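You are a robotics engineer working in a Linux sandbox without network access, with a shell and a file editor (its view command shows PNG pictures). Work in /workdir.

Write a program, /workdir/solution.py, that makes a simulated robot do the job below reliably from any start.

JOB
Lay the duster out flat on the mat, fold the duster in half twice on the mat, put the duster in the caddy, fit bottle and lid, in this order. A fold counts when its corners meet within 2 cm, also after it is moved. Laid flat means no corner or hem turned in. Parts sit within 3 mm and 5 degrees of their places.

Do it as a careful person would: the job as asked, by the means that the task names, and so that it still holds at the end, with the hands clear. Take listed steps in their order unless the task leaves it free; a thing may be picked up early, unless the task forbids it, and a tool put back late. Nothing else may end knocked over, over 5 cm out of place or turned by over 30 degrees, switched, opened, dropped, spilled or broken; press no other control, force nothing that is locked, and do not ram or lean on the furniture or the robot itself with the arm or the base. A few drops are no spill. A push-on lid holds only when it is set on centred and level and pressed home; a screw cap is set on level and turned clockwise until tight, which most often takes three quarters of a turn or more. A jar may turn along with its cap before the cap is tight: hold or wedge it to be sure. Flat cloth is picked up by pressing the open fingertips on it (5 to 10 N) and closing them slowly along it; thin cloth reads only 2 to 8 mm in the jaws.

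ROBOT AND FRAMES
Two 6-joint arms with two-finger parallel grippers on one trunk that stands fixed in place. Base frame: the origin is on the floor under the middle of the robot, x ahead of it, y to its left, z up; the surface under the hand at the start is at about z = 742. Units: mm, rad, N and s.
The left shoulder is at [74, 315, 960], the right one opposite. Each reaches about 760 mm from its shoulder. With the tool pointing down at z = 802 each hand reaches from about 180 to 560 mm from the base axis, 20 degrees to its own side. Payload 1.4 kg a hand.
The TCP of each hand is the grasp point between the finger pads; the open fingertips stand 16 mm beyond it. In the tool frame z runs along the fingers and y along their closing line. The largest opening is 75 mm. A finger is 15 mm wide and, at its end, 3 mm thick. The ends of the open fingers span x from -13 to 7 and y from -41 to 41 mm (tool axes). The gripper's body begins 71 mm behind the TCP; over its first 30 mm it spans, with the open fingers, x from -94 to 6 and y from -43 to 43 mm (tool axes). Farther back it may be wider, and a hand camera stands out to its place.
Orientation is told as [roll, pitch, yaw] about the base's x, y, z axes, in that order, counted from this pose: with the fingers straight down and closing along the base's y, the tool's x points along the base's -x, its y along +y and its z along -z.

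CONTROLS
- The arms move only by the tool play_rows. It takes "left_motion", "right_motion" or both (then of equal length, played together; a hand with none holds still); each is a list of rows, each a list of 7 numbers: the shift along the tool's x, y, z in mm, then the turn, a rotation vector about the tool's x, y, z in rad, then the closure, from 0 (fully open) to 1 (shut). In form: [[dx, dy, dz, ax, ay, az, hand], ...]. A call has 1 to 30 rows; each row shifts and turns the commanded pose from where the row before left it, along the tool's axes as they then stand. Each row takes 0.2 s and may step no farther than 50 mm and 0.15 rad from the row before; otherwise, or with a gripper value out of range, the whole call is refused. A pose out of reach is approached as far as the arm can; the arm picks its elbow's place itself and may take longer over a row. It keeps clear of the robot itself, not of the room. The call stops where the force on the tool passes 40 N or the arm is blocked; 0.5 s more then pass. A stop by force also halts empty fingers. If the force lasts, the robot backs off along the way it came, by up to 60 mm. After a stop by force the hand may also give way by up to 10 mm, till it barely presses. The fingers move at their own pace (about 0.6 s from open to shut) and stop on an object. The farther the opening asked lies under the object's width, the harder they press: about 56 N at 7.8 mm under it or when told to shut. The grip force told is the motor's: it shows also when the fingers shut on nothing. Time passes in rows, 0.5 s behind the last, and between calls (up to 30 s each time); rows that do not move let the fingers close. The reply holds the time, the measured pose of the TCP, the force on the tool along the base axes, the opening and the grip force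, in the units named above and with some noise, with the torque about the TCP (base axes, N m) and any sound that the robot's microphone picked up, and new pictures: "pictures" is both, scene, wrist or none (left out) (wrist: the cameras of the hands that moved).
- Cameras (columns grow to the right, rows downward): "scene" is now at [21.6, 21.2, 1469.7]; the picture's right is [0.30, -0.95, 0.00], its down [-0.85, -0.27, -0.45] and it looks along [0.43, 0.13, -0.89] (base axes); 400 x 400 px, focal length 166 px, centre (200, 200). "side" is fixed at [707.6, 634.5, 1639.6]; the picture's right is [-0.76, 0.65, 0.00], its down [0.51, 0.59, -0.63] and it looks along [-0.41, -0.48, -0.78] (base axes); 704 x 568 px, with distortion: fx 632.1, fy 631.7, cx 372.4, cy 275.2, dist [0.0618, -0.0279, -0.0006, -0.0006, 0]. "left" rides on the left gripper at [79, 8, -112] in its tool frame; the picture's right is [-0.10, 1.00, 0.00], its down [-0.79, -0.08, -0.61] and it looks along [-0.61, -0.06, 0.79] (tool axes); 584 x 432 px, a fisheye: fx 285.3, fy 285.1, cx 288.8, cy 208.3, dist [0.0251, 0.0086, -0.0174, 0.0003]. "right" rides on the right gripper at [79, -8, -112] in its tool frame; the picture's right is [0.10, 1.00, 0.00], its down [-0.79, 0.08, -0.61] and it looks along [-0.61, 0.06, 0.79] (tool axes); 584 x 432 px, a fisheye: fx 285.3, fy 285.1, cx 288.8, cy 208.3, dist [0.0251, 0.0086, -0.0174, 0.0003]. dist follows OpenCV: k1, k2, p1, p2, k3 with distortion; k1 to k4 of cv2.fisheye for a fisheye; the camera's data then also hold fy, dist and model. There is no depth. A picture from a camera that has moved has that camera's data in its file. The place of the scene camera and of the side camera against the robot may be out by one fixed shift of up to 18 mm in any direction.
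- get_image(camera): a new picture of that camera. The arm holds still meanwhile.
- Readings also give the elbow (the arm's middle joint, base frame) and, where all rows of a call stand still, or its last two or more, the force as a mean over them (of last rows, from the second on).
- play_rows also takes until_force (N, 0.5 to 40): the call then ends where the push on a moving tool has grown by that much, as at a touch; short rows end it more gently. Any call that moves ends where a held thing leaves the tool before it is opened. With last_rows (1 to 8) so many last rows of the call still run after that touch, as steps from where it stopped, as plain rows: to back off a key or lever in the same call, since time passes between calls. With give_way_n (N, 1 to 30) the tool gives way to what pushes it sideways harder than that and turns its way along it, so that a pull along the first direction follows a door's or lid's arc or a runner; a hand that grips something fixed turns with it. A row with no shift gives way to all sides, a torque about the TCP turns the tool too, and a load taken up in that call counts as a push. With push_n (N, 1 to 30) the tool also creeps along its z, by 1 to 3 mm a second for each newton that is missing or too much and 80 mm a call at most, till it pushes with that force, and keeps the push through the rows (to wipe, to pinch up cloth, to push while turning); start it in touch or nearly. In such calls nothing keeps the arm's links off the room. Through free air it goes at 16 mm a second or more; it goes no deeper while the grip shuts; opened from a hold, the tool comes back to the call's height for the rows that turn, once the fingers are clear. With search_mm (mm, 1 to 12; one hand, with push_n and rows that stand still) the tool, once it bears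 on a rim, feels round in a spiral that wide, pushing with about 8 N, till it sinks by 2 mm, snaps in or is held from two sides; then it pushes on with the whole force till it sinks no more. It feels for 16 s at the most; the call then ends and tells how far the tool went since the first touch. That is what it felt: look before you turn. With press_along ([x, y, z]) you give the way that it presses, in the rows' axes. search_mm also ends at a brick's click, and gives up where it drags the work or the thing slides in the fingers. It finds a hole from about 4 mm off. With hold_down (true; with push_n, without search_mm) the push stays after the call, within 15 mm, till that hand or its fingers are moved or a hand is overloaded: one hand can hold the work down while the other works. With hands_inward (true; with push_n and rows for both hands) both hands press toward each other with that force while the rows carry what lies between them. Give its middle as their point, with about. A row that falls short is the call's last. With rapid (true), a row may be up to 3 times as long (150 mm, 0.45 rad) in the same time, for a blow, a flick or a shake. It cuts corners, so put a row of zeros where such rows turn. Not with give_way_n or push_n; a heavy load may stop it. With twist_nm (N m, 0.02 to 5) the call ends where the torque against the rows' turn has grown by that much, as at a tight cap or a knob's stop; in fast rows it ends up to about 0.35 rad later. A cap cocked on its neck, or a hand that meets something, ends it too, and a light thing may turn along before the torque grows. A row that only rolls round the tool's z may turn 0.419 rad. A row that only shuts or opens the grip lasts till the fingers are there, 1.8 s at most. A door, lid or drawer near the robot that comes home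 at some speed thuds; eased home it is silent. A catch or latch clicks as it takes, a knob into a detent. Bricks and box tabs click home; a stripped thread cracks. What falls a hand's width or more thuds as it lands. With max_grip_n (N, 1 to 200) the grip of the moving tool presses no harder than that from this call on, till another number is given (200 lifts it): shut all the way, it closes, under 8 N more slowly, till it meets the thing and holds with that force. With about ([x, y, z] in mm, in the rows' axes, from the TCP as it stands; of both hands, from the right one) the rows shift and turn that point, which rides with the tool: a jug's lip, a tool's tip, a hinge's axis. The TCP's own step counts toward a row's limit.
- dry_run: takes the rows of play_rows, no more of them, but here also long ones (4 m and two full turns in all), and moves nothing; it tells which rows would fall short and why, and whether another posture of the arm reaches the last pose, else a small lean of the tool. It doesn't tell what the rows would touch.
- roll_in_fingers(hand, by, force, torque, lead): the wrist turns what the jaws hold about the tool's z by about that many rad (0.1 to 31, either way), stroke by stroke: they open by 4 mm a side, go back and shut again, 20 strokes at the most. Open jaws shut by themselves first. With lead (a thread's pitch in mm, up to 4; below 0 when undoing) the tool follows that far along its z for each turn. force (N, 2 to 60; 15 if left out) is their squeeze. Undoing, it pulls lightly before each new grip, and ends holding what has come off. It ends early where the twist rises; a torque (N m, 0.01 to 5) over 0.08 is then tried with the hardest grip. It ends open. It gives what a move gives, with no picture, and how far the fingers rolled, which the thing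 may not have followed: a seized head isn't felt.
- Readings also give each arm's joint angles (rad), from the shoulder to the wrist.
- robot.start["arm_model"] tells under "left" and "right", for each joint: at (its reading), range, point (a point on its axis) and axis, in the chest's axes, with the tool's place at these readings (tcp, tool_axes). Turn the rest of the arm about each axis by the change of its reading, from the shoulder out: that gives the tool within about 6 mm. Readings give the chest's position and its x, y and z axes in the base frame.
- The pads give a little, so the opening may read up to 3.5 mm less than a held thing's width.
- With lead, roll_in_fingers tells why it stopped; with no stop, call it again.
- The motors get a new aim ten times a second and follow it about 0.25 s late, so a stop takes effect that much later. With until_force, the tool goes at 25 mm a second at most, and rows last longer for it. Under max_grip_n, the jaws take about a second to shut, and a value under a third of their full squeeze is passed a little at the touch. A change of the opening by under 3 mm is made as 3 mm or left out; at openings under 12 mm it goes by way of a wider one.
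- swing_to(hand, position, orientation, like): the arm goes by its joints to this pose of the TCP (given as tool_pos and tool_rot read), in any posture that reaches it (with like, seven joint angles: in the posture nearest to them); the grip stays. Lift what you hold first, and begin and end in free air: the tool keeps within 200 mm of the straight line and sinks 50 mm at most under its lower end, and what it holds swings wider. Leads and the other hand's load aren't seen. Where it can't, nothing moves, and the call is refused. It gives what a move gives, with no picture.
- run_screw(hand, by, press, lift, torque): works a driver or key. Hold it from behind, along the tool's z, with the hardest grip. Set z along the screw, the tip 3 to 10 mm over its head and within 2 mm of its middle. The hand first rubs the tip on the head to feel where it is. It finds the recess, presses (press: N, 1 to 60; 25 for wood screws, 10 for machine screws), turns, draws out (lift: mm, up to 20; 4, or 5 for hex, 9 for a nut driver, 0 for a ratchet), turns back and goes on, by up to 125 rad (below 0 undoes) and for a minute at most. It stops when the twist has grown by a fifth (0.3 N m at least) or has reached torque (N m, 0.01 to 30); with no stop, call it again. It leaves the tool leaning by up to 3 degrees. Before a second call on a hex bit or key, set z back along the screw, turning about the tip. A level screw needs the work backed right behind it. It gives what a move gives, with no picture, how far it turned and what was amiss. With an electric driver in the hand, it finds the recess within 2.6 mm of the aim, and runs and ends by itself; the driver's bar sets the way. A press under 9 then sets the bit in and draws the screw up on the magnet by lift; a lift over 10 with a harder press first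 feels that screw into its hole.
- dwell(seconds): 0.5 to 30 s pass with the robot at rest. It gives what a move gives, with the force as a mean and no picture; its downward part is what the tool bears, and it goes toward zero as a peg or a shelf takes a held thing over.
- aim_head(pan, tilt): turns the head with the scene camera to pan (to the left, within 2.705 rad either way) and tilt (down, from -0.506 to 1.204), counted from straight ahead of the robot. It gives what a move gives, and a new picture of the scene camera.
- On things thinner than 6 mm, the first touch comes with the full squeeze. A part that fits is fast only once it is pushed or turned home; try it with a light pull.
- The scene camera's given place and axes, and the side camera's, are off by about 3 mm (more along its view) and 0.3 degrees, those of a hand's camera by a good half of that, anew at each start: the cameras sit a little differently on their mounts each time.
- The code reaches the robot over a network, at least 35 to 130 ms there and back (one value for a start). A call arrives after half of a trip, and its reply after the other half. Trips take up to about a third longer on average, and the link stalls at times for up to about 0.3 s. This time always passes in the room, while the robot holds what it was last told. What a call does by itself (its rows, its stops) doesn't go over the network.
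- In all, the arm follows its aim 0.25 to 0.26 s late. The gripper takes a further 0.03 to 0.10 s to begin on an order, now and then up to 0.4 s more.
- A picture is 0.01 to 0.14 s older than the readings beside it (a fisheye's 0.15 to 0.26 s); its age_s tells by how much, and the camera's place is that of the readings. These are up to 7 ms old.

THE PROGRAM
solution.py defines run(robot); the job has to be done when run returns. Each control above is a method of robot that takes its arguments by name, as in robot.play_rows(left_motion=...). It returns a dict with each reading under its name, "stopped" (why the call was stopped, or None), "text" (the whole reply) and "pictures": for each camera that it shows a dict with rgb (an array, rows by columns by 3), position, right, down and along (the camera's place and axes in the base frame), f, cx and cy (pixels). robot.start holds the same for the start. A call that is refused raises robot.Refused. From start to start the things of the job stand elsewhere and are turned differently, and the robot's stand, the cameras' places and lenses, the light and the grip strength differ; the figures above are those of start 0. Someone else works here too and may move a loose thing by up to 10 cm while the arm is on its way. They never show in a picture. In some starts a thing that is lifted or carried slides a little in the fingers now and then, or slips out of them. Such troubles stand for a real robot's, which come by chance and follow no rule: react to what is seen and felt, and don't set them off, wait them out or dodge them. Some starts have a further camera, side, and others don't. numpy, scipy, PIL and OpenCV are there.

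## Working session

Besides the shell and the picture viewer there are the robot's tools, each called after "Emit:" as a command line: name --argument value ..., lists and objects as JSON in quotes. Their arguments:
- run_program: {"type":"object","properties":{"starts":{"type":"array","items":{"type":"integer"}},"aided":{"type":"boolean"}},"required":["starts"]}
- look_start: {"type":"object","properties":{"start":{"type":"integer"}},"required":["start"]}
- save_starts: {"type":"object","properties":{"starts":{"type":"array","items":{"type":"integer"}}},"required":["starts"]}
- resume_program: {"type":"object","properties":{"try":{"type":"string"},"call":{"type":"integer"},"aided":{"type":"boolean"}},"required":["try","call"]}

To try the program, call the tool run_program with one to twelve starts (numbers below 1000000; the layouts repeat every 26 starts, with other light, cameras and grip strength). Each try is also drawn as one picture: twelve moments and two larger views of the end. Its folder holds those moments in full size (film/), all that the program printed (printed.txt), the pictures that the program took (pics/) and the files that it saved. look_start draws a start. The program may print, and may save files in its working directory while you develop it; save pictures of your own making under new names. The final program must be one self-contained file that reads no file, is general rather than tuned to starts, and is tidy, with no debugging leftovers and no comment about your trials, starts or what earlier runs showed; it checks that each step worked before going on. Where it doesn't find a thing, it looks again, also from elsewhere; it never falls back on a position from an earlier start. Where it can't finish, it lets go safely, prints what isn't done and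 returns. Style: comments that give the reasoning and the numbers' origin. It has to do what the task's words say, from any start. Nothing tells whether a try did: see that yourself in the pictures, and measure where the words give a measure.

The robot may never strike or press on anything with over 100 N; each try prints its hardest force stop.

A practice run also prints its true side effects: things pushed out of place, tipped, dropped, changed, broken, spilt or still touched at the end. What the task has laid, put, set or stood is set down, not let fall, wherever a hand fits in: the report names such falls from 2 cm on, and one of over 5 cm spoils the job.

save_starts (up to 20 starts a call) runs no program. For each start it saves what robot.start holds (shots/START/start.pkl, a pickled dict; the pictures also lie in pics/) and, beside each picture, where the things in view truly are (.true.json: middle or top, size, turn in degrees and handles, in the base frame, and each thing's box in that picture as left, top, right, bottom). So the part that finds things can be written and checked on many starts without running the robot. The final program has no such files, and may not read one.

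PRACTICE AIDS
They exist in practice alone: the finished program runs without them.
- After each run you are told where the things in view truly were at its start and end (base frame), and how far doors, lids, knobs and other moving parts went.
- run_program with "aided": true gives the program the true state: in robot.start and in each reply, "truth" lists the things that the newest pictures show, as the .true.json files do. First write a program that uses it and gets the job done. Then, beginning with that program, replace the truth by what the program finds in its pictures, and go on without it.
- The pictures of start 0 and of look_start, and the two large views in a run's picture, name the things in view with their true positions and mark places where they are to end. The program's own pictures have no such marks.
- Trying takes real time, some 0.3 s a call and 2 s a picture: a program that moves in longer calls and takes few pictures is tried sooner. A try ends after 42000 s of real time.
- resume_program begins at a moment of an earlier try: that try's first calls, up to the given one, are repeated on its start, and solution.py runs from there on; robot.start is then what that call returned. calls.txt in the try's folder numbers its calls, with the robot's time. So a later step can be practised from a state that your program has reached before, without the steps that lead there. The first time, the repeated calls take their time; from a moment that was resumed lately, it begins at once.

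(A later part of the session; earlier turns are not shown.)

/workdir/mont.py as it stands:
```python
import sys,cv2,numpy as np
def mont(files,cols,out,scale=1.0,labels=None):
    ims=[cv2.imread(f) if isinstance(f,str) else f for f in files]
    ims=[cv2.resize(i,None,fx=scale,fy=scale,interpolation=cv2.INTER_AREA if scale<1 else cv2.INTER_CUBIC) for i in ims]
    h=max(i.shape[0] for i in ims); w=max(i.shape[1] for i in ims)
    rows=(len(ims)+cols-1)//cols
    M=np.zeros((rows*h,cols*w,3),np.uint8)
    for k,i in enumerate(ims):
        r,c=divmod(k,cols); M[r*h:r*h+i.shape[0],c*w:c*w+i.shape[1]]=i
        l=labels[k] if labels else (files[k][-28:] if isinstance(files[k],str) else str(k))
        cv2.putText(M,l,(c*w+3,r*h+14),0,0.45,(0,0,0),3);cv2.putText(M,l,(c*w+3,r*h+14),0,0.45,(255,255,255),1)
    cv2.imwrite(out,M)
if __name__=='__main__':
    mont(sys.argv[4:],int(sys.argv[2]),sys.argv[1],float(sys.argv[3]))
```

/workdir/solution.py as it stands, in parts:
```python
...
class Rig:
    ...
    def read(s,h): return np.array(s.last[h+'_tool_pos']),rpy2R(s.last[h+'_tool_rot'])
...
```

```bash
mkdir -p /workdir/src && cd /workdir
cat > src/p1_geometry.py <<'E'
import numpy as np
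import cv2
from scipy import ndimage
from scipy.optimize import least_squares
from scipy.spatial.transform import Rotation

# ----------------------------------------------------------------------------
# Geometry and kinematics (mm, rad)
# ----------------------------------------------------------------------------

MAT_Z = 742.0       # top of the mat, from the task
TABLE_Z = 740.0     # the mat is 2 mm thick
MAT_HALF = 210.0    # the mat is 420 mm square
TIP = 16.0          # the fingertips stand this far beyond the TCP
OPENING = 75.0
UP = np.array([0.0, 0.0, 1.0])
FINGERS_DOWN = np.diag([-1.0, 1.0, -1.0])   # tool axes at roll = pitch = yaw = 0
SIDE = {"left": 1, "right": -1}
OTHER = {"left": "right", "right": "left"}

# Joint ranges of robot.start["arm_model"] (its third joint is locked and left
# out), less a margin for the friction lead that is added to every command.
JOINT_MIN = np.array([-2.50, -1.45, 0.10, -1.49, 0.10, -2.00])
JOINT_MAX = np.array([2.50, 2.00, 2.95, 1.49, 3.04, 2.00])


class Failed(Exception):
    """A step cannot be finished; the text says why."""


def turn(vector):
    return Rotation.from_rotvec(vector).as_matrix()


def turn_vector(matrix):
    return Rotation.from_matrix(matrix).as_rotvec()


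def norm(v):
    return float(np.linalg.norm(v))


def unit(v):
    return np.asarray(v, float) / max(norm(v), 1e-9)


def heading(v):
    return float(np.arctan2(v[1], v[0]))


def along(angle):
    return np.array([np.cos(angle), np.sin(angle)])


def wrap(angle, period=2 * np.pi):
    return (angle + period / 2) % period - period / 2


def at(xy, z):
    return np.array([xy[0], xy[1], z], float)


def cross2(a, b):
    return a[..., 0] * b[..., 1] - a[..., 1] * b[..., 0]


def arm_base(hand):
    """Where the first joint's upright axis passes the shoulder's height."""
    return np.array([60.0, 300.0 * SIDE[hand], 960.0])


def forward(hand, q):
    """TCP, tool axes, and a point and the axis of each joint.

    The link lengths are the distances between the axes in arm_model."""
    s = SIDE[hand]
    links = [((0, 0, 0), (0, 0, -s), q[0]),
             ((20, 0, 0), (0, 1, 0), q[1]),
             ((0, 0, 264), (0, 1, 0), q[2] - np.pi / 2),
             ((245, 0, 60), (0, 1, 0), q[3]),
             ((74, 0, 0), (0, 0, s), q[4] - np.pi / 2),
             ((0, 0, 0), (-s, 0, 0), q[5])]
    p, rot, points, axes = arm_base(hand), np.eye(3), [], []
    for offset, axis, angle in links:
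        p = p + rot @ offset
        points.append(p)
        axes.append(rot @ axis)
        rot = rot @ turn(np.multiply(axis, angle))
    tool = rot @ np.array([[0, 0, 1], [0, 1, 0], [-1, 0, 0]])
    return p + rot @ (166.3, 0, -44), tool, np.array(points), np.array(axes)


def inverse(hand, p, rot):
    """Joint angles (elbow up) and the reach in mm that is left to spare."""
    s = SIDE[hand]
    wrist = p - 44 * rot[:, 0] - 166.3 * rot[:, 2] - arm_base(hand)
    azimuth = heading(wrist)
    out = at(along(azimuth), 0)
    across = np.array([-out[1], out[0], 0.0])
    z = rot[:, 2]
    pitch = np.arctan2(-z[2], z @ out)
    r = np.hypot(*wrist[:2]) - 20 - 74 * np.cos(pitch)
    h = wrist[2] + 74 * np.sin(pitch)
    upper, fore, span = 264.0, np.hypot(245, 60), np.hypot(r, h)
    bend = np.arccos(np.clip((span**2 - upper**2 - fore**2) / (2 * upper * fore), -1, 1))
    shoulder = np.arctan2(r, h) - np.arctan2(fore * np.sin(bend), upper + fore * np.cos(bend))
    elbow = bend + np.arctan2(60, 245)
    x0 = -np.sin(pitch) * out - np.cos(pitch) * UP
    y0 = np.array([z[1] * x0[2] - z[2] * x0[1], z[2] * x0[0] - z[0] * x0[2], z[0] * x0[1] - z[1] * x0[0]])
    roll = np.arctan2(rot[:, 0] @ y0, rot[:, 0] @ x0)
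    q = [-s * azimuth, shoulder, elbow, pitch - shoulder - elbow + np.pi / 2,
         np.pi / 2 + s * np.arcsin(np.clip(z @ across, -1, 1)), -s * roll]
    return np.array(q), upper + fore - span


def reaches(hand, p, rot, spare=14.0, margin=0.07):
    """The margins cover the few mm and degrees by which the true arm differs."""
    q, left = inverse(hand, p, rot)
    return left >= spare and np.all(q >= JOINT_MIN + margin) and np.all(q <= JOINT_MAX - margin)


def bearing(hand, p):
    return heading(np.asarray(p)[:2] - arm_base(hand)[:2])


def facing(yaw, pitch=0.0):
    """Fingers down, closing across the heading `yaw`, then swung forward by `pitch`.

    The hand's camera is at the back and looks along that heading."""
    return turn(yaw * UP) @ turn([0, -pitch, 0]) @ FINGERS_DOWN


def leaning(hand, p, rot, most=1.3, spare=14.0):
    """`rot`, swung away from the shoulder as little as is needed to reach `p`."""
    axis = at(along(bearing(hand, p) - np.pi / 2), 0)
    for lean in np.arange(0, most + 1e-6, 0.025):
        leant = turn(lean * axis) @ rot
        if reaches(hand, p, leant, spare):
            return leant
    return None


def tcp_for(tips, rot):
    """The TCP that puts the middle of the fingertips (x = -3 in the tool) at `tips`."""
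    return np.asarray(tips, float) - rot @ (-3, 0, TIP)
E
cat > src/p2_camera.py <<'E'


# ----------------------------------------------------------------------------
# Cameras and colours
# ----------------------------------------------------------------------------

class View:
    """One picture with its lens and its place."""

    def __init__(self, picture):
        self.rgb = np.asarray(picture["rgb"])
        self.p = np.array(picture["position"], float)
        axes = np.array([picture["right"], picture["down"], picture["along"]], float)
        self.rot = Rotation.from_matrix(axes.T).as_matrix()
        self.focal = np.array([picture["f"], picture.get("fy", picture["f"])], float)
        self.centre = np.array([picture["cx"], picture["cy"]], float) - 0.5   # pixel middles are whole numbers here
        self.fisheye = np.array(picture["dist"][:4]) if picture.get("model") == "fisheye" else None
        self.smooth = cv2.GaussianBlur(self.rgb.astype(np.float32), (0, 0), 0.7)
        # Shares of red, green and blue don't depend on the light; the 20 calms the noise in the dark.
        self.share = self.smooth / (self.smooth.sum(2, keepdims=True) + 20)

    def _stretch(self, theta):
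        return 1 + sum(k * theta ** (2 * i + 2) for i, k in enumerate(self.fisheye))

    def rays(self, uv):
        """Unit rays of pixels, in the camera's axes."""
        m = (np.reshape(uv, (-1, 2)) - self.centre) / self.focal
        radius = np.maximum(np.hypot(*m.T), 1e-9)
        theta = np.arctan(radius)
        if self.fisheye is not None:
            for _ in range(8):
                theta = radius / self._stretch(theta)
        return np.c_[m * (np.sin(theta) / radius)[:, None], np.cos(theta)]

    def project(self, points):
        c = (np.reshape(points, (-1, 3)) - self.p) @ self.rot
        radius = np.maximum(np.hypot(c[:, 0], c[:, 1]), 1e-9)
        theta = np.minimum(np.arctan2(radius, c[:, 2]), 1.4)
        out = np.tan(theta) if self.fisheye is None else theta * self._stretch(theta)
        return c[:, :2] * (out / radius)[:, None] * self.focal + self.centre

    def on_plane(self, uv, z):
        d = self.rays(uv) @ self.rot.T
        return self.p + d * ((z - self.p[2]) / np.minimum(d[:, 2], -0.02))[:, None]

    def inside(self, uv, border=3):
        """In the frame and, for a fisheye, in its image circle (radius about 305 px)."""
        rows, cols = self.rgb.shape[:2]
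        ok = np.all((uv >= border) & (uv <= np.array([cols, rows]) - 1 - border), axis=-1)
        return ok & (np.linalg.norm(uv - self.centre, axis=-1) < 300 - border)

    # The mat has about 0.3 more blue than red in its shares, the bluish-grey table under 0.08.
    def blue(self):
        r, g, b = np.moveaxis(self.share, 2, 0)
        return (b - r > 0.16) & (b - g > 0.07)

    def yellow(self):
        r, g, b = np.moveaxis(self.share, 2, 0)
        return (np.minimum(r, g) - b > 0.12) & (r - g < 0.13)

    def red(self):
        r, g, b = np.moveaxis(self.share, 2, 0)
        return (r - g > 0.10) & (g - b < 0.06)

    def grey(self):
        return np.ptp(self.share, axis=2) < 0.12


def sample(image, uv):
    return ndimage.map_coordinates(image, [uv[..., 1], uv[..., 0]], order=1, mode="nearest")


def blobs(mask, least):
    """The connected parts of a mask with at least so many pixels, largest first."""
    count, labels, stats, _ = cv2.connectedComponentsWithStats(mask.astype(np.uint8))
    order = sorted(range(1, count), key=lambda i: -stats[i, cv2.CC_STAT_AREA])
    return [labels == i for i in order if stats[i, cv2.CC_STAT_AREA] >= least]


def outline(mask, step=2):
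    """Points on the outer border of a mask, with their outward normals."""
    contours, _ = cv2.findContours(mask.astype(np.uint8), cv2.RETR_EXTERNAL, cv2.CHAIN_APPROX_NONE)
    uv = np.vstack([c[::step, 0] for c in contours] + [np.zeros((0, 2))]).astype(float)
    soft = cv2.GaussianBlur(mask.astype(np.float32), (0, 0), 2.5)
    normal = -np.c_[sample(cv2.Sobel(soft, -1, 1, 0), uv), sample(cv2.Sobel(soft, -1, 0, 1), uv)]
    return uv, normal / (np.linalg.norm(normal, axis=1, keepdims=True) + 1e-9)


def sharpen_edge(image, uv, normal):
    """Moves border points along their normals to where `image` rises most."""
    steps = np.arange(-3.5, 4.6, 0.5)
    profile = sample(image, uv[:, None] + steps[:, None] * normal[:, None])
    rise = np.maximum(np.diff(profile, axis=1), 0) ** 2
    return uv + normal * ((rise @ (steps[1:] - 0.25)) / (rise.sum(1) + 1e-9))[:, None]


class Square:
    """A level square: the mat, the caddy's rim, the lid or the flat duster."""

    def __init__(self, centre, yaw, half):
        self.centre, self.yaw, self.half = np.array(centre[:2], float), float(yaw), float(half)
        self.axes = np.array([along(yaw), along(yaw + np.pi / 2)])

    def local(self, points):
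        return (np.asarray(points)[..., :2] - self.centre) @ self.axes.T

    def place(self, local):
        return self.centre + np.asarray(local, float) @ self.axes

    def outside(self, points):
        """How far points lie outside the nearest side (below 0 inside)."""
        return np.abs(self.local(points)).max(-1) - self.half

    def side_of(self, points):
        """0 to 3 for the side that each point lies at."""
        q = self.local(points)
        return np.where(np.abs(q[:, 0]) > np.abs(q[:, 1]), 2 * (q[:, 0] < 0), 1 + 2 * (q[:, 1] < 0))

    def corners(self):
        return self.place(self.half * np.array([[-1, -1], [1, -1], [1, 1], [-1, 1]]))


def mat_border(view):
    """Pixels where the blue mat meets the bare table, to a fraction of a pixel."""
    blue = cv2.morphologyEx(view.blue().astype(np.uint8), cv2.MORPH_OPEN, np.ones((3, 3)))
    parts = blobs(blue, 0.003 * blue.size)
    if not parts:
        return np.zeros((0, 2))
    uv, normal = outline(np.any(parts, axis=0), 2 if view.fisheye is not None else 1)
    beyond, within, red = uv + 4 * normal, uv - 4 * normal, view.smooth[..., 0]
    ok = view.inside(beyond) & (sample(view.grey().astype(np.float32), beyond) > 0.9)
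    ok &= sample(red, beyond) > 1.35 * sample(red, within) + 5   # the table is lighter, the gripper darker
    return sharpen_edge(0.6 * red + 0.4 * view.smooth[..., 1], uv[ok], normal[ok])


def border_misfit(square, z, rays, p, rot):
    """About how many radians each ray misses the square's nearest side by, and its point."""
    d = rays @ rot.T
    dive = np.minimum(d[:, 2], -0.05)
    length = (z - p[2]) / dive
    points = p + d * length[:, None]
    crossing = np.sum(d[:, :2] * square.axes[square.side_of(points) % 2], axis=1)
    return square.outside(points) / length * -dive / np.hypot(dive, crossing), points
E
cat > src/p3_arm.py <<'E'


# ----------------------------------------------------------------------------
# The arms: self-calibration on the mat, and moves that allow for friction
# ----------------------------------------------------------------------------

class Calibration:
    """Kalman filter for how an arm truly stands, given its readings.

    The readings are off by up to 6 degrees. Every hand picture that shows the
    mat's edges tells the camera's true pose, and so trains this model. All
    places in the program are thereby counted from the mat.

    Unknowns, as (mean, spread), from fits of this model to the arms:"""

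    PRIOR = np.array(
        [(0, .015), (0, .02), (0, .02), (0, .05), (0, .05), (0, .06)]              # joint offsets, rad
        + [(.42, .15), (.08, .05), (.05, .05), (.07, .1), (.15, .1), (.12, .1)]    # twist per rad of lag
        + [(0, 1e-6), (.0008, .0005), (0, .0015), (.007, .004), (.008, .01), (.004, .01)]  # sag per N m
        + [(0, 1.5), (0, 1.5), (0, 4), (0, .003), (0, .003), (0, .003)]            # tool shift and turn
        + [(6, 14), (0, 14), (0, 5), (0, .008), (-.015, .008)])                    # base shift and lean
    UNMODELLED = np.diag(np.square([0.8, 0.8, 0.6, 0.002, 0.002, 0.002]))          # what such fits leave

    def __init__(self, hand):
        self.hand = hand
        self.mean = self.PRIOR[:, 0].copy()
        self.cov = np.diag(self.PRIOR[:, 1] ** 2)

    def pose(self, q, lag):
        """The true TCP and tool axes, and how they change with the unknowns."""
        p, rot, points, axes = forward(self.hand, q)
        # Rough masses (kg) of the links and the hand; only the trend with posture matters.
        masses = [(1, points[1:3].mean(0), 1.2), (2, points[2:4].mean(0), 1.0),
                  (4, points[4], 0.85), (5, p - rot @ (30, 0, 95), 0.8)]
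        load = 9.81e-3 * sum(m * (np.arange(6) <= link) * cross2(c - points, axes) for link, c, m in masses)
        m = self.mean
        p, rot, points, axes = forward(self.hand, q + m[:6] + m[6:12] * lag + m[12:18] * load)
        joints = np.vstack([np.cross(axes, p - points).T, axes.T])
        arm, lean = p + rot @ m[18:21] - points[0], turn([m[27], m[28], 0])
        base = np.vstack([np.c_[np.eye(3), np.cross(np.eye(3)[:2], arm).T], np.c_[np.zeros((3, 3)), np.eye(3)[:, :2]]])
        slope = np.hstack([joints, joints * lag, joints * load, np.kron(np.eye(2), rot), base])
        return points[0] + m[24:27] + lean @ arm, lean @ rot @ turn(m[21:24]), slope

    def joints_for(self, p, rot):
        """The readings at which the tool truly has this pose."""
        aim_p, aim_rot = p, rot
        for _ in range(3):
            q = np.clip(inverse(self.hand, aim_p, aim_rot)[0], JOINT_MIN, JOINT_MAX)
            true_p, true_rot, _ = self.pose(q, np.zeros(6))
            read_p, read_rot = forward(self.hand, q)[:2]
            aim_p, aim_rot = p + read_p - true_p, rot @ true_rot.T @ read_rot
        return np.clip(inverse(self.hand, aim_p, aim_rot)[0], JOINT_MIN, JOINT_MAX)

    def correct(self, view, read, q, lag, mat, learn):
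        """Gives the view its true place, and the tool's as view.tool; learns from the mat's edges."""
        p, rot, slope = self.pose(q, lag)
        offset, mount = read[1].T @ (view.p - read[0]), read[1].T @ view.rot
        rays = view.rays(mat_border(view))
        spread = slope @ self.cov @ slope.T + self.UNMODELLED * (1 if learn else 6)
        whiten = np.linalg.cholesky(np.linalg.inv(spread)).T
        x, view.support = np.zeros(6), 0

        def misfit(x):
            tool = turn(x[3:]) @ rot
            return view.focal[0] * border_misfit(mat, MAT_Z, rays, p + x[:3] + tool @ offset, tool @ mount)[0]

        def slope_at(x):
            steps = np.diag([0.1] * 3 + [0.0003] * 3)
            return np.array([(misfit(x + s) - misfit(x - s)) / (2 * s.sum()) for s in steps]).T

        if len(rays) >= 30:
            # Neighbouring border points err together, so each counts as if good to 1 px only.
            first = np.clip(view.focal[0] * np.sqrt(np.trace(spread[3:, 3:])) + 2, 3, 25)
            for width in np.repeat(np.geomspace(first, 0.7, 5), 3):
                r, grad = misfit(x), slope_at(x)
                weight = 1 / (1 + (r / width) ** 2) ** 2 / max(width / 2, 1) ** 2
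                info = grad.T @ (weight[:, None] * grad)
                pull = grad.T @ (weight * (grad @ x - r))
                x = np.linalg.solve(info + whiten.T @ whiten, pull)
            support = int(np.sum(np.abs(misfit(x)) < 0.8))
            if support >= max(25, 0.4 * len(rays)) and norm(whiten @ x) < 7:
                view.support = support
                if learn:
                    gain = self.cov @ slope.T @ whiten.T @ whiten
                    self.mean += gain @ x
                    self.cov -= gain @ (spread - np.linalg.inv(info + whiten.T @ whiten)) @ gain.T
            else:
                x = np.zeros(6)
        view.tool = p + x[:3], turn(x[3:]) @ rot
        view.p, view.rot = view.tool[0] + view.tool[1] @ offset, view.tool[1] @ mount
        view.surprise = x


class Arm:
    # Friction leaves each joint about this far short of its command (readings against commands).
    FRICTION = np.array([0.005, 0.018, 0.016, 0.011, 0.010, 0.009])

    def __init__(self, hand, reply):
        self.hand = hand
        self.calibration = Calibration(hand)
        self.closure = 0.0
        self.take(reply)
        self.anchor()

    def take(self, reply):
        rot = Rotation.from_euler("xyz", reply[self.hand + "_tool_rot"]).as_matrix() @ FINGERS_DOWN
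        self.read = np.array(reply[self.hand + "_tool_pos"], float), rot
        self.q = inverse(self.hand, *self.read)[0]
        self.width = reply[self.hand + "_width"]
        self.force = np.array(reply.get(self.hand + "_mean force", reply[self.hand + "_force"]), float)

    def anchor(self):
        """Takes the present readings for the commanded pose."""
        self.sent, self.aim, self.lead = self.read, self.q.copy(), np.zeros(6)
        self.goal = self.pose()

    def lag(self):
        return np.clip(self.q - inverse(self.hand, *self.sent)[0], -0.04, 0.04)

    def pose(self):
        return self.calibration.pose(self.q, self.lag())[:2]

    def tips(self):
        p, rot = self.pose()
        return p + rot @ (-3, 0, TIP)

    def command(self, q):
        """Joint command that brings the arm to q: it leads by the friction, the way each joint goes."""
        step = q - self.aim
        moving = np.abs(step) > 0.0015
        self.lead = np.where(moving, np.sign(step) * self.FRICTION, self.lead)
        self.aim = np.where(moving, q, self.aim)
        return q + self.lead

    def row_to(self, q, closure):
        p, rot = forward(self.hand, q)[:2]
        row = [*(self.sent[1].T @ (p - self.sent[0])), *turn_vector(self.sent[1].T @ rot), closure]
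        self.sent = p, rot
        return [float(v) for v in row]


class Rig:
    """Both arms and the cameras. Poses given to it are true ones: (TCP, tool axes)."""

    def __init__(self, robot):
        self.robot = robot
        self.arms = {hand: Arm(hand, robot.start) for hand in SIDE}
        self.mat = None

    def take(self, reply):
        for arm in self.arms.values():
            arm.take(reply)
        return reply

    def play(self, commands, still=0, **options):
        """Plays joint commands, given for each hand as a list of (angles, closure).

        Returns False if the robot stopped early (a knock, or a slip out of the fingers)."""
        rows = {hand: [] for hand in commands}
        for step in zip(*commands.values()):
            starts = {hand: inverse(hand, *self.arms[hand].sent)[0] for hand in commands}
            parts = 1
            for hand, (q, _) in zip(commands, step):    # a row may go 50 mm and 0.15 rad at most
                p, rot = forward(hand, q)[:2]
                p0, rot0 = self.arms[hand].sent
                parts = max(parts, int(np.ceil(max(norm(p - p0) / 46, norm(turn_vector(rot0.T @ rot)) / 0.135,
                                                   np.abs(q - starts[hand]).max() / 0.16))))
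            for hand, (q, closure) in zip(commands, step):
                arm = self.arms[hand]
                arm.closure = closure
                rows[hand] += [arm.row_to(starts[hand] + (q - starts[hand]) * (i + 1) / parts, closure)
                               for i in range(parts)]
        for hand in rows:
            rows[hand] += [[0.0] * 6 + [float(self.arms[hand].closure)]] * still
        count = len(next(iter(rows.values())))
        for first in range(0, count, 30):
            reply = self.take(self.robot.play_rows(
                **{hand + "_motion": r[first:first + 30] for hand, r in rows.items()}, **options))
            if reply["stopped"]:
                print("stopped:", reply["stopped"])
                for hand in commands:
                    self.recover(hand)
                return False
        return True

    def recover(self, hand):
        """After a stop the commanded pose is unknown; swing_to sets it outright."""
        arm = self.arms[hand]
        p, rot = arm.read[0] + 4 * UP, arm.read[1]
        angles = Rotation.from_matrix(rot @ FINGERS_DOWN).as_euler("xyz")
        try:
            self.take(self.robot.swing_to(hand=hand, position=p.tolist(), orientation=angles.tolist(),
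                                          like=np.insert(arm.q, 2, 0).tolist()))
            arm.anchor()
            arm.sent = p, rot
        except self.robot.Refused:
            arm.anchor()

    def follow(self, paths, still=0, **options):
        """Goes through the poses of each hand's path, one to a row or more."""
        commands = {}
        for hand, path in paths.items():
            arm = self.arms[hand]
            commands[hand] = [(arm.command(arm.calibration.joints_for(*pose)), arm.closure) for pose in path]
            arm.goal = path[-1]
        return self.play(commands, still, **options)

    def line(self, goals, step=40.0, still=0, **options):
        """Straight to the goals, `step` mm to a row; the hands lean on the way where they must."""
        starts = {hand: self.arms[hand].goal for hand in goals}
        turns = {hand: turn_vector(goals[hand][1] @ starts[hand][1].T) for hand in goals}
        count = max(int(np.ceil(max(norm(goals[h][0] - starts[h][0]) / step, norm(turns[h]) / 0.13, 1)))
                    for h in goals)
        paths = {hand: [] for hand in goals}
        for hand, (p0, rot0) in starts.items():
            for share in np.arange(1, count) / count:
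                p, rot = p0 + share * (goals[hand][0] - p0), turn(share * turns[hand]) @ rot0
                leant = leaning(hand, p, rot, spare=8)
                paths[hand].append((p, rot if leant is None else leant))
            paths[hand].append(goals[hand])
        return self.follow(paths, still, **options)

    def swing(self, goals, still=0):
        """By the joints to the goals, for free air."""
        commands = {}
        for hand, goal in goals.items():
            arm = self.arms[hand]
            commands[hand] = [(arm.command(arm.calibration.joints_for(*goal)), arm.closure)]
            arm.goal = goal
        return self.play(commands, still)

    def settle(self, hands, within=2.0, tries=3):
        """Takes out what friction has left between each hand and its goal."""
        for _ in range(tries):
            commands = {}
            for hand in hands:
                arm = self.arms[hand]
                p, rot = arm.pose()
                if norm(p - arm.goal[0]) + 100 * norm(turn_vector(rot @ arm.goal[1].T)) <= within + 0.5:
                    continue
                error = arm.calibration.joints_for(*arm.goal) - arm.calibration.joints_for(p, rot)
                lead, way = inverse(hand, *arm.sent)[0] - arm.q, np.sign(error)
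                # A joint that is pushed the right way already needs the rest of the way on top;
                # one that must turn back needs its friction the other way as well.
                moving = np.abs(error) > np.array([1, 1, 1, 2, 2, 4]) * 0.001
                arm.lead = np.where(moving, way * np.maximum(way * lead, 0.85 * Arm.FRICTION), lead)
                arm.aim = arm.q + error * moving
                commands[hand] = [(arm.aim + arm.lead, arm.closure)]
            if not commands:
                return
            self.play(commands, still=1)

    def grip(self, widths, rows=1, still=0, **options):
        """Moves the jaws to these openings in so many rows."""
        commands = {}
        for hand, width in widths.items():
            arm = self.arms[hand]
            q = inverse(hand, *arm.sent)[0]
            steps = np.linspace(arm.closure, 1 - width / OPENING, rows + 1)[1:]
            # Small steps under 12 mm would go by way of a wider opening, so the last step is a long one.
            commands[hand] = [(q, float(min(c, 0.8))) for c in steps[:-1]] + [(q, float(steps[-1]))]
        return self.play(commands, still, **options)

    def look(self, hand, learn=True):
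        """A picture from a hand at rest, with its true place. learn=False while the hand bears on something."""
        arm = self.arms[hand]
        view = View(self.robot.get_image(camera=hand)["pictures"][hand])
        arm.calibration.correct(view, arm.read, arm.q, arm.lag(), self.mat, learn)
        view.hand, view.width = hand, arm.width
        return view
E
cat > src/dev.py <<'E'


# ---- development only ----
import pickle, os, time
DEV = dict(views=[], truth=None, t=0, calls=0, log=[], rig=None)
def say(*a):
    s = ' '.join(np.array2string(np.asarray(x), precision=1, suppress_small=True) if isinstance(x, np.ndarray) else ('%.2f' % x if isinstance(x, float) else str(x)) for x in a)
    with open('dev.txt', 'a') as f: f.write('[%d %.0fs] %s\n' % (DEV['calls'], DEV['t'], s))
class Spy:
    def __init__(s, robot): s.r = robot; s.start = robot.start; s.Refused = robot.Refused; DEV['truth'] = robot.start.get('truth')
    def __getattr__(s, n):
        f = getattr(s.r, n)
        def g(**k):
            r = f(**k); DEV['calls'] += 1; DEV['t'] = r.get('t', DEV['t'])
            if r.get('truth'):
                old = {t['name'] + ('T' if 'top' in t else ''): t for t in DEV['truth'] or []}
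                old.update({t['name'] + ('T' if 'top' in t else ''): t for t in r['truth']}); DEV['truth'] = list(old.values())
            if r.get('stopped'): say('STOPPED', r['stopped'])
            if 'sound' in r.get('text', '') or 'heard' in r.get('text', ''): say('SOUND', [l for l in r['text'].split('\n') if 'sound' in l or 'heard' in l])
            return r
        return g
def truth(name, top=False):
    for t in DEV['truth'] or []:
        if t['name'] == name and ('top' in t) == top: return t
def keep(view, label=''):
    d = {k: v for k, v in view.__dict__.items() if k not in ('smooth', 'share', 'rgb')}
    os.makedirs('views', exist_ok=True); n = len(DEV['views']); DEV['views'].append(0)
    cv2.imwrite('views/%03d.png' % n, view.rgb[:, :, ::-1])
    pickle.dump((d, label, DEV['truth'], DEV['calls'], DEV['rig'] and DEV['rig'].mat and DEV['rig'].mat.__dict__), open('views/%03d.pkl' % n, 'wb'))
    du = truth('duster')
    say('view', n, label, getattr(view, 'hand', ''), getattr(view, 'support', ''), *([view.surprise * [1, 1, 1, 57, 57, 57]] if hasattr(view, 'surprise') else []), *([np.array(du['own_corners']).astype(int).tolist(), du['lies_open']] if du else []))
    return view
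_look = Rig.look
def _look2(self, hand, *a, **k):
    DEV['rig'] = self
    import sys
    return keep(_look(self, hand, *a, **k), sys._getframe(1).f_code.co_name)
Rig.look = _look2
def side(rig, label='side'):
    v = rig.robot.get_image(camera='side')['pictures']['side']; keep(View(v), label)
def save_state(obj, name):
    rig = getattr(obj, 'rig', obj); r = rig.robot; rig.robot = None
    pickle.dump((obj, DEV['truth']), open('state_%s.pkl' % name, 'wb')); rig.robot = r; say('STATE', name)
def load_state(path, robot):
    obj, DEV['truth'] = pickle.load(open(path, 'rb')); getattr(obj, 'rig', obj).robot = robot; return obj
E
cat > build.sh <<'E'
#!/bin/bash
cd /workdir
cat src/p[0-9]*.py > lib.py
if [ "$1" = dev ]; then cat lib.py src/dev.py $2 > solution.py; else cp lib.py solution.py; fi
python3 -c "import ast;ast.parse(open('solution.py').read())"
E
chmod +x build.sh; ./build.sh; cat > t9.py <<'E'
from lib import *
import pickle,time
np.set_printoptions(precision=1,suppress=True,linewidth=200)
for s in (3,8,5):
    mat,log=pickle.load(open(f'runs/005_start{s}/log.pkl','rb')); M=Square(np.array(mat[:2])+[5,-8],0,210)
    for h in ('right','left'):
        C=Calibration(h); out=[]; t=time.time()
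        for c,r in log:
            if h not in r['pictures']: continue
            a=Arm(h,r); a.sent=c[h]; v=View(r['pictures'][h]); C.correct(v,a.read,a.q,a.lag(),M,True); out.append(np.r_[v.surprise*[1,1,1,57,57,57],v.support])
        out=np.array(out); print(s,h,np.linalg.norm(out[:8,:3],axis=1),out[8:,:6].std(0),out[:,6].min(),(time.time()-t)/30)
E
python3 t9.py
```

```text
3 right [8.8 2.  1.8 0.6 0.5 0.4 0.6 0.5] [0.4 0.5 0.2 0.  0.  0.1] 210.0 0.09032692909240722
3 left [8.9 2.9 2.1 0.7 1.5 0.3 0.5 1. ] [0.6 0.4 0.2 0.  0.1 0. ] 213.0 0.06988258361816406
8 right [17.6  1.1  1.1  1.2  0.5  0.5  0.9  0.4] [0.4 0.5 0.3 0.1 0.  0.1] 212.0 0.09094091256459554
8 left [5.5 5.2 1.2 1.1 0.4 0.8 0.6 0.2] [0.4 0.4 0.3 0.1 0.1 0.1] 224.0 0.07555218537648518
5 right [17.8  0.7  1.8  0.6  0.7  1.4  0.9  1.3] [0.4 0.4 0.3 0.  0.  0.1] 167.0 0.08341392676035563
5 left [12.9  1.   1.4  0.5  0.5  0.8  1.9  0.5] [0.5 0.5 0.3 0.  0.1 0.1] 150.0 0.1163331667582194
```

```bash
cd /workdir && cat > src/p4_looking.py <<'E'


# ----------------------------------------------------------------------------
# Looking
# ----------------------------------------------------------------------------

def scene_view(rig, target=None):
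    """A picture from the head, turned to the target first if one is given."""
    if target is None:
        return View(rig.robot.get_image(camera="scene")["pictures"]["scene"])
    pan = np.clip(heading(target), -2.7, 2.7)
    tilt = np.clip(np.arctan2(1470 - MAT_Z, norm(target[:2]) - 20), 0, 1.2)   # the head is at z = 1470
    return View(rig.take(rig.robot.aim_head(pan=float(pan), tilt=float(tilt)))["pictures"]["scene"])


def find_mat(view):
    """The mat in a picture from the head, or None."""
    for part in blobs(view.blue(), 300):
        points = view.on_plane(np.argwhere(part)[:, ::-1], MAT_Z)[:, :2]
        centre, size, angle = cv2.minAreaRect(points.astype(np.float32))
        if np.abs(np.array(size) / (2 * MAT_HALF) - 1).max() > 0.15:
            continue
        border = view.on_plane(mat_border(view), MAT_Z)
        first = np.r_[centre, wrap(np.radians(angle), np.pi / 2)]
        border = border[np.abs(Square(first[:2], first[2], MAT_HALF).outside(border)) < 25]
        if len(border) > 60:
            fit = least_squares(lambda x: Square(x[:2], x[2], MAT_HALF).outside(border), first,
                                loss="soft_l1", f_scale=3, x_scale=[1, 1, 0.005]).x
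            return Square(fit[:2], fit[2], MAT_HALF)
    return None


def hand_camera(hand):
    """Place and axes of a hand's camera in its tool frame, as the task gives them."""
    s = SIDE[hand]
    axes = np.array([[-0.10 * s, 1.0, 0.0], [-0.79, -0.08 * s, -0.61], [-0.61, -0.06 * s, 0.79]])
    return np.array([79.0, 8.0 * s, -112.0]), Rotation.from_matrix(axes.T).as_matrix()


def behind_gripper(uv, width):
    """Which pixels of a hand's picture its own gripper may hide (outline read off the pictures)."""
    across, v = np.abs(uv[..., 0] - 290), uv[..., 1]
    inner = width * 0.98   # the fingertips part by about 2 px for each mm of opening
    finger = (v > 155) & (across > 0.85 * inner - 8) & (across < inner + 14 + (v - 155) * (0.6 + width / 220))
    return finger | ((v > 285) & (across < 215))


def viewpoint(rig, hand, points, distance, width, lowest=880.0, unlike=()):
    """A pose from which the hand's camera sees these points steeply and past its fingers."""
    offset, mount = hand_camera(hand)
    arm, points = rig.arms[hand], np.reshape(points, (-1, 3))
    centre, best = points.mean(0), (np.inf, None)
    rng = np.random.default_rng(0)
    home = bearing(hand, centre)
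    for _ in range(2500):
        rot = turn(rng.uniform(-0.2, 1.0) * at(along(home - np.pi / 2), 0)) @ \
            facing(home + rng.uniform(-1.9, 1.9), rng.uniform(-0.6, 0.3))
        sight = rot @ mount @ unit([rng.uniform(-0.4, 0.4), rng.uniform(-0.55, -0.15), 1])
        eye = centre - sight * distance * rng.uniform(0.85, 1.2)
        p = eye - rot @ offset
        if p[2] < lowest or min(p[0], eye[0]) < 190 or not reaches(hand, p, rot):
            continue
        c = (points - eye) @ rot @ mount
        radius = np.hypot(c[:, 0], c[:, 1]) + 1e-9
        uv = (289, 208) + 285 * c[:, :2] * (np.arctan2(radius, c[:, 2]) / radius)[:, None]
        seen = (uv[:, 1] > 14) & (np.hypot(*(uv - (289, 208)).T) < 265) & ~behind_gripper(uv, width)
        cost = 6 * (1 - seen.mean()) + 2.0 * (1 + sight[2]) + abs(norm(eye - centre) / distance - 1)
        cost += 0.08 * np.abs(inverse(hand, p, rot)[0] - arm.q).max()
        cost += sum(max(0.0, 1.5 - norm(eye - v.p) / 100) for v in unlike)
        best = min(best, (cost, (p, rot)), key=lambda b: b[0])
    return best[1]


def park(rig, hands, still=0):
    """Up and out to the side, out of the other hand's way and of the head's view."""
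    goals = {}
    for hand in hands:
        p = np.array([270.0, 400.0 * SIDE[hand], 985.0])
        if norm(rig.arms[hand].goal[0] - p) > 1:
            goals[hand] = p, facing(0, 0.15)
    if goals:
        rig.swing(goals, still)


def look_at(rig, hand, points, distance, width=0.0, lowest=880.0, unlike=()):
    """Moves an empty hand to a good viewpoint and takes the picture."""
    pose = viewpoint(rig, hand, points, distance, width, lowest, unlike)
    if pose is None:
        return None
    rig.arms[hand].closure = 1 - width / OPENING
    rig.swing({hand: pose}, still=3)
    return rig.look(hand)


def spread_over(square, z, count=5):
    grid = np.linspace(-square.half, square.half, count)
    return np.array([at(square.place((a, b)), z) for a in grid for b in grid])


def calibrate(rig):
    """Finds the mat, then lets each hand see it from three sides."""
    park(rig, SIDE, still=1)
    for target in ((430, 50), (430, 300), (430, -250), (700, 0)):
        rig.mat = find_mat(scene_view(rig, np.array(target, float)))
        if rig.mat is not None:
            break
    else:
        raise Failed("the mat was not found")
    for hand in SIDE:
        views = []
        for _ in range(6):
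            view = look_at(rig, hand, spread_over(rig.mat, MAT_Z), 400, unlike=views)
            views += [view] if view is not None else []
            if sum(v.support > 100 for v in views) == 3:
                break
        else:
            raise Failed("the %s hand does not see the mat's edges" % hand)
        park(rig, [hand])
E
cat > e2.py <<'E'
KP=np.array([80,80,80,10,10,10.])
def grasp_rot(hand,xy,yaw,free=0.6):
    best=(np.inf,None)
    for dy in np.arange(-free,free+.01,.1):
        for y in (yaw+dy,yaw+dy+np.pi):
            for pitch in np.arange(-.6,.71,.05):
                c=abs(pitch)*1.5+abs(dy)+0.1*abs(wrap(y-bearing(hand,xy)))
                if c>=best[0]: continue
                rot=facing(y,pitch)
                if all(reaches(hand,tcp_for(at(xy,z),rot),rot) for z in (MAT_Z,MAT_Z+40)): best=(c,rot)
    return best[1]
def press(rig,hands,force):
    cm={}
    for h in hands:
        a=rig.arms[h]; q=a.calibration.joints_for(*a.goal); p,rot,P,A=forward(h,q)
        tau=np.cross(A,p+rot@(-3,0,TIP)-P)@(-force*UP)*1e-3
        cm[h]=[(a.command(q+tau/KP*s),a.closure) for s in (.5,1)]
    rig.play(cm,still=2)
def pinch(rig,G,opening=45,force=6):
    rots={h:grasp_rot(h,*G[h]) for h in G}
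    pose=lambda h,z:(tcp_for(at(G[h][0],z),rots[h]),rots[h])
    for h in G: rig.arms[h].closure=1-opening/OPENING
    rig.swing({h:(pose(h,860)[0],leaning(h,*pose(h,860))) for h in G})
    rig.line({h:pose(h,MAT_Z+40) for h in G},step=30,still=3)
    for h in G: rig.look(h); say('hover err',rig.arms[h].pose()[0]-rig.arms[h].goal[0],rig.arms[h].force)
    rig.line({h:pose(h,MAT_Z+4) for h in G},step=12,still=2)
    for h in G: say('low err',rig.arms[h].pose()[0]-rig.arms[h].goal[0],rig.arms[h].force)
    press(rig,G,force)
    for h in G: say('press err',rig.arms[h].pose()[0]-rig.arms[h].goal[0],rig.arms[h].force); rig.look(h,False)
    rig.grip({h:0 for h in G},rows=6,still=2)
    for h in G: say('closed err',rig.arms[h].pose()[0]-rig.arms[h].goal[0],rig.arms[h].force,rig.arms[h].width)
    rig.line({h:pose(h,MAT_Z+50) for h in G},step=15,still=2)
    for h in G: rig.look(h); say('width',rig.arms[h].width)
    return rots
def P(h,tips,rot):
    r=leaning(h,tcp_for(tips,rot),rot,1.6); return tcp_for(tips,r),r
def overview(rig,h):
    park(rig,[OTHER[h]]); return look_at(rig,h,spread_over(Square(rig.mat.centre,0,170),MAT_Z),400)
def run(robot):
    robot=Spy(robot); rig=Rig(robot); calibrate(rig)
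    off=rig.mat.centre-truth('mat',True)['top'][:2]; say('mat off',off,rig.mat.yaw)
    C=lambda:np.array(truth('duster')['own_corners'])+at(off,0)
    mid=lambda:np.array(truth('duster')['centre'])[:2]+off
    overview(rig,'right')
    h='right'; c=C()[1]; d=unit(mid()-c[:2])
    rots=pinch(rig,{h:(c[:2]+d*18,heading(d))})
    m=rig.mat.centre
    rig.line({h:P(h,at(m+(-60,30),1000),facing(.6))},step=30)
    rig.line({h:P(h,at(m+(-60,30),1185),facing(.6))},step=30,still=4); side(rig)
    o='left'; p=at(m+(-60,330),1000); r=facing(-1.0,1.2); rig.swing({o:(p,r)},still=3) if reaches(o,p,r) else say('no reach'); rig.look(o); rig.look(h); keep(scene_view(rig))
    park(rig,[o])
    rig.line({h:P(h,at(m+(80,130),1150),facing(.6))},step=30,still=2)
    rig.line({h:P(h,at(m+(-160,-160),790),facing(.6))},step=30)
    rig.line({h:P(h,at(m+(-175,-185),750),facing(.6))},step=20)
    rig.grip({h:40},rows=2,still=1); rig.line({h:P(h,at(m+(-175,-185),880),facing(.6))})
    overview(rig,'right'); side(rig); overview(rig,'left')
    park(rig,SIDE,2); save_state(rig,'a')
E
./build.sh dev e2.py; cat > vw.py <<'E'
import sys,glob,pickle,cv2
from mont import mont
run=glob.glob('runs/'+sys.argv[1])[0]; cols=int(sys.argv[2]); sc=float(sys.argv[3]); ids=[]
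for a in sys.argv[4:]:
    if '-' in a: x,y=a.split('-'); ids+=range(int(x),int(y)+1)
    else: ids.append(int(a))
ims=[cv2.imread(f'{run}/views/{i:03d}.png') for i in ids]; ids=[i for i,m in zip(ids,ims) if m is not None]; ims=[m for m in ims if m is not None]
ims=[cv2.resize(m,(535,432),interpolation=cv2.INTER_AREA) if m.shape[0]>500 else m for m in ims]
mont(ims,cols,'v/a.png',sc,[f"{i} {pickle.load(open(f'{run}/views/{i:03d}.pkl','rb'))[1]}" for i in ids])
E
```

```text
(no output)
```

Emit:
run_program --starts '[3]' --aided true

```text
start 3: the program crashed; ended at 4 s after 3 calls; force stops 0; side effects: none; picture: runs/006_start3/film.png
truly, at the start (base frame, mm): duster middle [386.0, -31.0, 763.0], its own corners [[382.0, -41.0, 743.0], [383.0, -110.0, 750.0], [350.0, 10.0, 779.0], [417.0, 42.0, 743.0]], 21% lying open; mat top [380.0, -50.0, 742.0], turned -90.0 degrees; caddy top [340.0, -395.0, 744.0], turned -90.0 degrees; polish bottle middle [560.0, 243.0, 792.0], turned -115.0 degrees; caddy lid middle [325.0, 324.0, 760.0], turned -91.0 degrees; caddy middle [364.0, -395.0, 767.0], turned -90.0 degrees
truly, at the end (base frame, mm): duster middle [386.0, -31.0, 763.0], its own corners [[382.0, -41.0, 743.0], [383.0, -110.0, 750.0], [350.0, 10.0, 779.0], [417.0, 42.0, 743.0]], 21% lying open; mat top [380.0, -50.0, 742.0], turned -90.0 degrees; caddy top [340.0, -395.0, 744.0], turned -90.0 degrees; polish bottle middle [560.0, 243.0, 792.0], turned -115.0 degrees; caddy lid middle [325.0, 324.0, 760.0], turned -91.0 degrees; caddy middle [364.0, -395.0, 767.0], turned -90.0 degrees
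Traceback (most recent call last):
  File "solution.py", line 761, in run
    robot=Spy(robot); rig=Rig(robot); calibrate(rig)
                                      ~~~~~~~~~^^^^^
  File "solution.py", line 670, in calibrate
    view = look_at(rig, hand, spread_over(rig.mat, MAT_Z), 400, unlike=views)
  File "solution.py", line 649, in look_at
    rig.swing({hand: pose}, still=3)
    ~~~~~~~~~^^^^^^^^^^^^^^^^^^^^^^^
  File "solution.py", line 518, in swing
    return self.play(commands, still)
           ~~~~~~~~~^^^^^^^^^^^^^^^^^
  File "solution.py", line 465, in play
    reply = self.take(self.robot.play_rows(
                      ~~~~~~~~~~~~~~~~~~~~^
  File "solution.py", line 690, in g
    r = f(**k); DEV['calls'] += 1; DEV['t'] = r.get('t', DEV['t'])
Refused: row 6 steps farther than a row can; nothing moved
```

```bash
cd /workdir && python3 - <<'E'
s=open('src/p3_arm.py').read()
a=s.index("            parts = 1\n"); b=s.index("            for hand, (q, closure) in zip(commands, step):")
s=s[:a]+"""            parts = max(rows_needed(hand, starts[hand], q) for hand, (q, _) in zip(commands, step))
"""+s[b:]
s=s.replace('''class Rig:
''','''def rows_needed(hand, q0, q1):
    """A row may go 50 mm and 0.15 rad at most; the fastest eighth of the move sets the pace."""
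    poses = [forward(hand, q)[:2] for q in np.linspace(q0, q1, 9)]
    pace = max(max(norm(p1 - p0) / 46, norm(turn_vector(rot0.T @ rot1)) / 0.138)
               for (p0, rot0), (p1, rot1) in zip(poses, poses[1:]))
    return max(1, int(np.ceil(8 * pace)), int(np.ceil(np.abs(q1 - q0).max() / 0.16)))


class Rig:
''')
open('src/p3_arm.py','w').write(s)
E
./build.sh dev e2.py
```

```text
(no output)
```

Emit:
run_program --starts '[3]' --aided true

```text
start 3: the program crashed; ended at 106 s after 47 calls; force stops 0; side effects: none; picture: runs/007_start3/film.png
truly, at the start (base frame, mm): duster middle [386.0, -31.0, 763.0], its own corners [[382.0, -41.0, 743.0], [383.0, -110.0, 750.0], [350.0, 10.0, 779.0], [417.0, 42.0, 743.0]], 21% lying open; mat top [380.0, -50.0, 742.0], turned -90.0 degrees; caddy top [340.0, -395.0, 744.0], turned -90.0 degrees; polish bottle middle [560.0, 243.0, 792.0], turned -115.0 degrees; caddy lid middle [325.0, 324.0, 760.0], turned -91.0 degrees; caddy middle [364.0, -395.0, 767.0], turned -90.0 degrees
truly, at the end (base frame, mm): duster middle [254.0, -207.0, 758.0], its own corners [[297.0, -127.0, 752.0], [182.0, -258.0, 761.0], [350.0, -213.0, 746.0], [371.0, -186.0, 743.0]], 26% lying open; mat top [380.0, -50.0, 742.0], turned -90.0 degrees; caddy top [340.0, -395.0, 744.0], turned -90.0 degrees; polish bottle middle [560.0, 243.0, 792.0], turned -115.0 degrees; caddy lid middle [325.0, 324.0, 760.0], turned -91.0 degrees; caddy middle [364.0, -395.0, 767.0], turned -90.0 degrees
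Traceback (most recent call last):
  File "solution.py", line 781, in run
    park(rig,SIDE,2); save_state(rig,'a')
                      ~~~~~~~~~~^^^^^^^^^
  File "solution.py", line 722, in save_state
    pickle.dump((obj, DEV['truth']), open('state_%s.pkl' % name, 'wb')); rig.robot = r; say('STATE', name)
    ~~~~~~~~~~~^^^^^^^^^^^^^^^^^^^^^^^^^^^^^^^^^^^^^^^^^^^^^^^^^^^^^^^^
_pickle.PicklingError: Can't pickle <class '<run_path>.Rig'>: import of module '<run_path>' failed
```

```bash
cd /workdir; cat runs/007_start3/dev.txt | cut -c1-190; python3 vw.py '007*' 4 0.75 6-19
```

```text
[4 7s] view 0 look_at left 285 [ 8.3 12.4 -7.3  3.9  1.1  0.5] [[382, -41, 743], [383, -110, 750], [350, 10, 779], [417, 42, 743]] 0.21
[6 12s] view 1 look_at left 298 [ 0.7  0.8 -0.4 -0.4  0.  -0.2] [[382, -41, 743], [383, -110, 750], [350, 10, 779], [417, 42, 743]] 0.21
[8 16s] view 2 look_at left 291 [-0.1 -3.7 -1.2 -0.1  0.2 -0.1] [[382, -41, 743], [383, -110, 750], [350, 10, 779], [417, 42, 743]] 0.21
[11 25s] view 3 look_at right 286 [ 0.6 -0.8 -3.3  1.5 -0.3 -3.4] [[382, -41, 743], [383, -110, 750], [350, 10, 779], [417, 42, 743]] 0.21
[13 30s] view 4 look_at right 339 [2.7 0.6 2.9 0.5 0.1 0.3] [[382, -41, 743], [383, -110, 750], [350, 10, 779], [417, 42, 743]] 0.21
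[15 33s] view 5 look_at right 376 [-0.6 -1.6 -0.4 -0.  -0.1  0. ] [[382, -41, 743], [383, -110, 750], [350, 10, 779], [417, 42, 743]] 0.21
[16 36s] mat off [8.7 3.6] 0.00
[18 41s] view 6 look_at right 317 [ 0.2 -0.6 -0.3 -0.1 -0.  -0.1] [[382, -41, 743], [383, -110, 750], [350, 10, 779], [417, 42, 743]] 0.21
[21 45s] view 7 pinch right 257 [ 1.3 -1.6  1.4 -0.   0.1 -0.1] [[382, -40, 743], [383, -110, 749], [351, 10, 779], [417, 42, 743]] 0.21
[21 45s] hover err [-2.1 -0.8 -0. ] [0.4 0.  2.2]
[22 47s] low err [-4.2 -1.9  1.7] [ 0.5 -0.4  2.9]
[23 48s] press err [-4.6 -1.4  1.4] [2.2 1.4 9.9]
[24 48s] view 8 pinch right 226 [ 0.8 -1.8 -0.6  0.   0.  -0.1] [[382, -38, 743], [379, -112, 747], [357, 12, 776], [417, 42, 743]] 0.22
[25 57s] closed err [-4.5 -1.3  1.6] [ 1.1  0.2 10.5] 5.10
[27 59s] view 9 pinch right 264 [ 1.1 -0.1 -0.   0.2 -0.1 -0. ] [[384, -37, 743], [379, -108, 809], [383, 28, 781], [416, 40, 743]] 0.20
[27 59s] width 2.60
[30 64s] view 10 side   [[375, 42, 1164], [299, -37, 1192], [413, -23, 1112], [430, 4, 1114]] 0.12
[32 68s] view 11 run left 145 [ 0.1  0.3  0.7 -0.2 -0.1  0.2] [[375, 42, 1165], [299, -37, 1193], [413, -23, 1113], [432, 4, 1115]] 0.12
[33 68s] view 12 run right 0 [0. 0. 0. 0. 0. 0.] [[375, 42, 1165], [299, -37, 1193], [413, -22, 1113], [432, 4, 1116]] 0.12
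[34 68s] view 13    [[375, 42, 1165], [299, -37, 1193], [413, -23, 1113], [432, 4, 1116]] 0.12
[42 92s] view 14 look_at right 263 [-0.   0.2  0.5 -0.  -0.1  0.1] [[297, -127, 752], [182, -258, 761], [350, -213, 746], [371, -186, 743]] 0.26
[43 92s] view 15 side   [[297, -127, 752], [182, -258, 761], [350, -213, 746], [371, -186, 743]] 0.26
[46 101s] view 16 look_at left 253 [-0.6 -0.4 -0.2 -0.1  0.   0. ] [[297, -127, 752], [182, -258, 761], [350, -213, 746], [371, -186, 743]] 0.26[ WARN:0@0.122] global loadsave.cpp:275 findDecoder imread_('runs/007_start3/views/017.png'): can't open/read file: check file path/integrity
[ WARN:0@0.122] global loadsave.cpp:275 findDecoder imread_('runs/007_start3/views/018.png'): can't open/read file: check file path/integrity
[ WARN:0@0.122] global loadsave.cpp:275 findDecoder imread_('runs/007_start3/views/019.png'): can't open/read file: check file path/integrity
```

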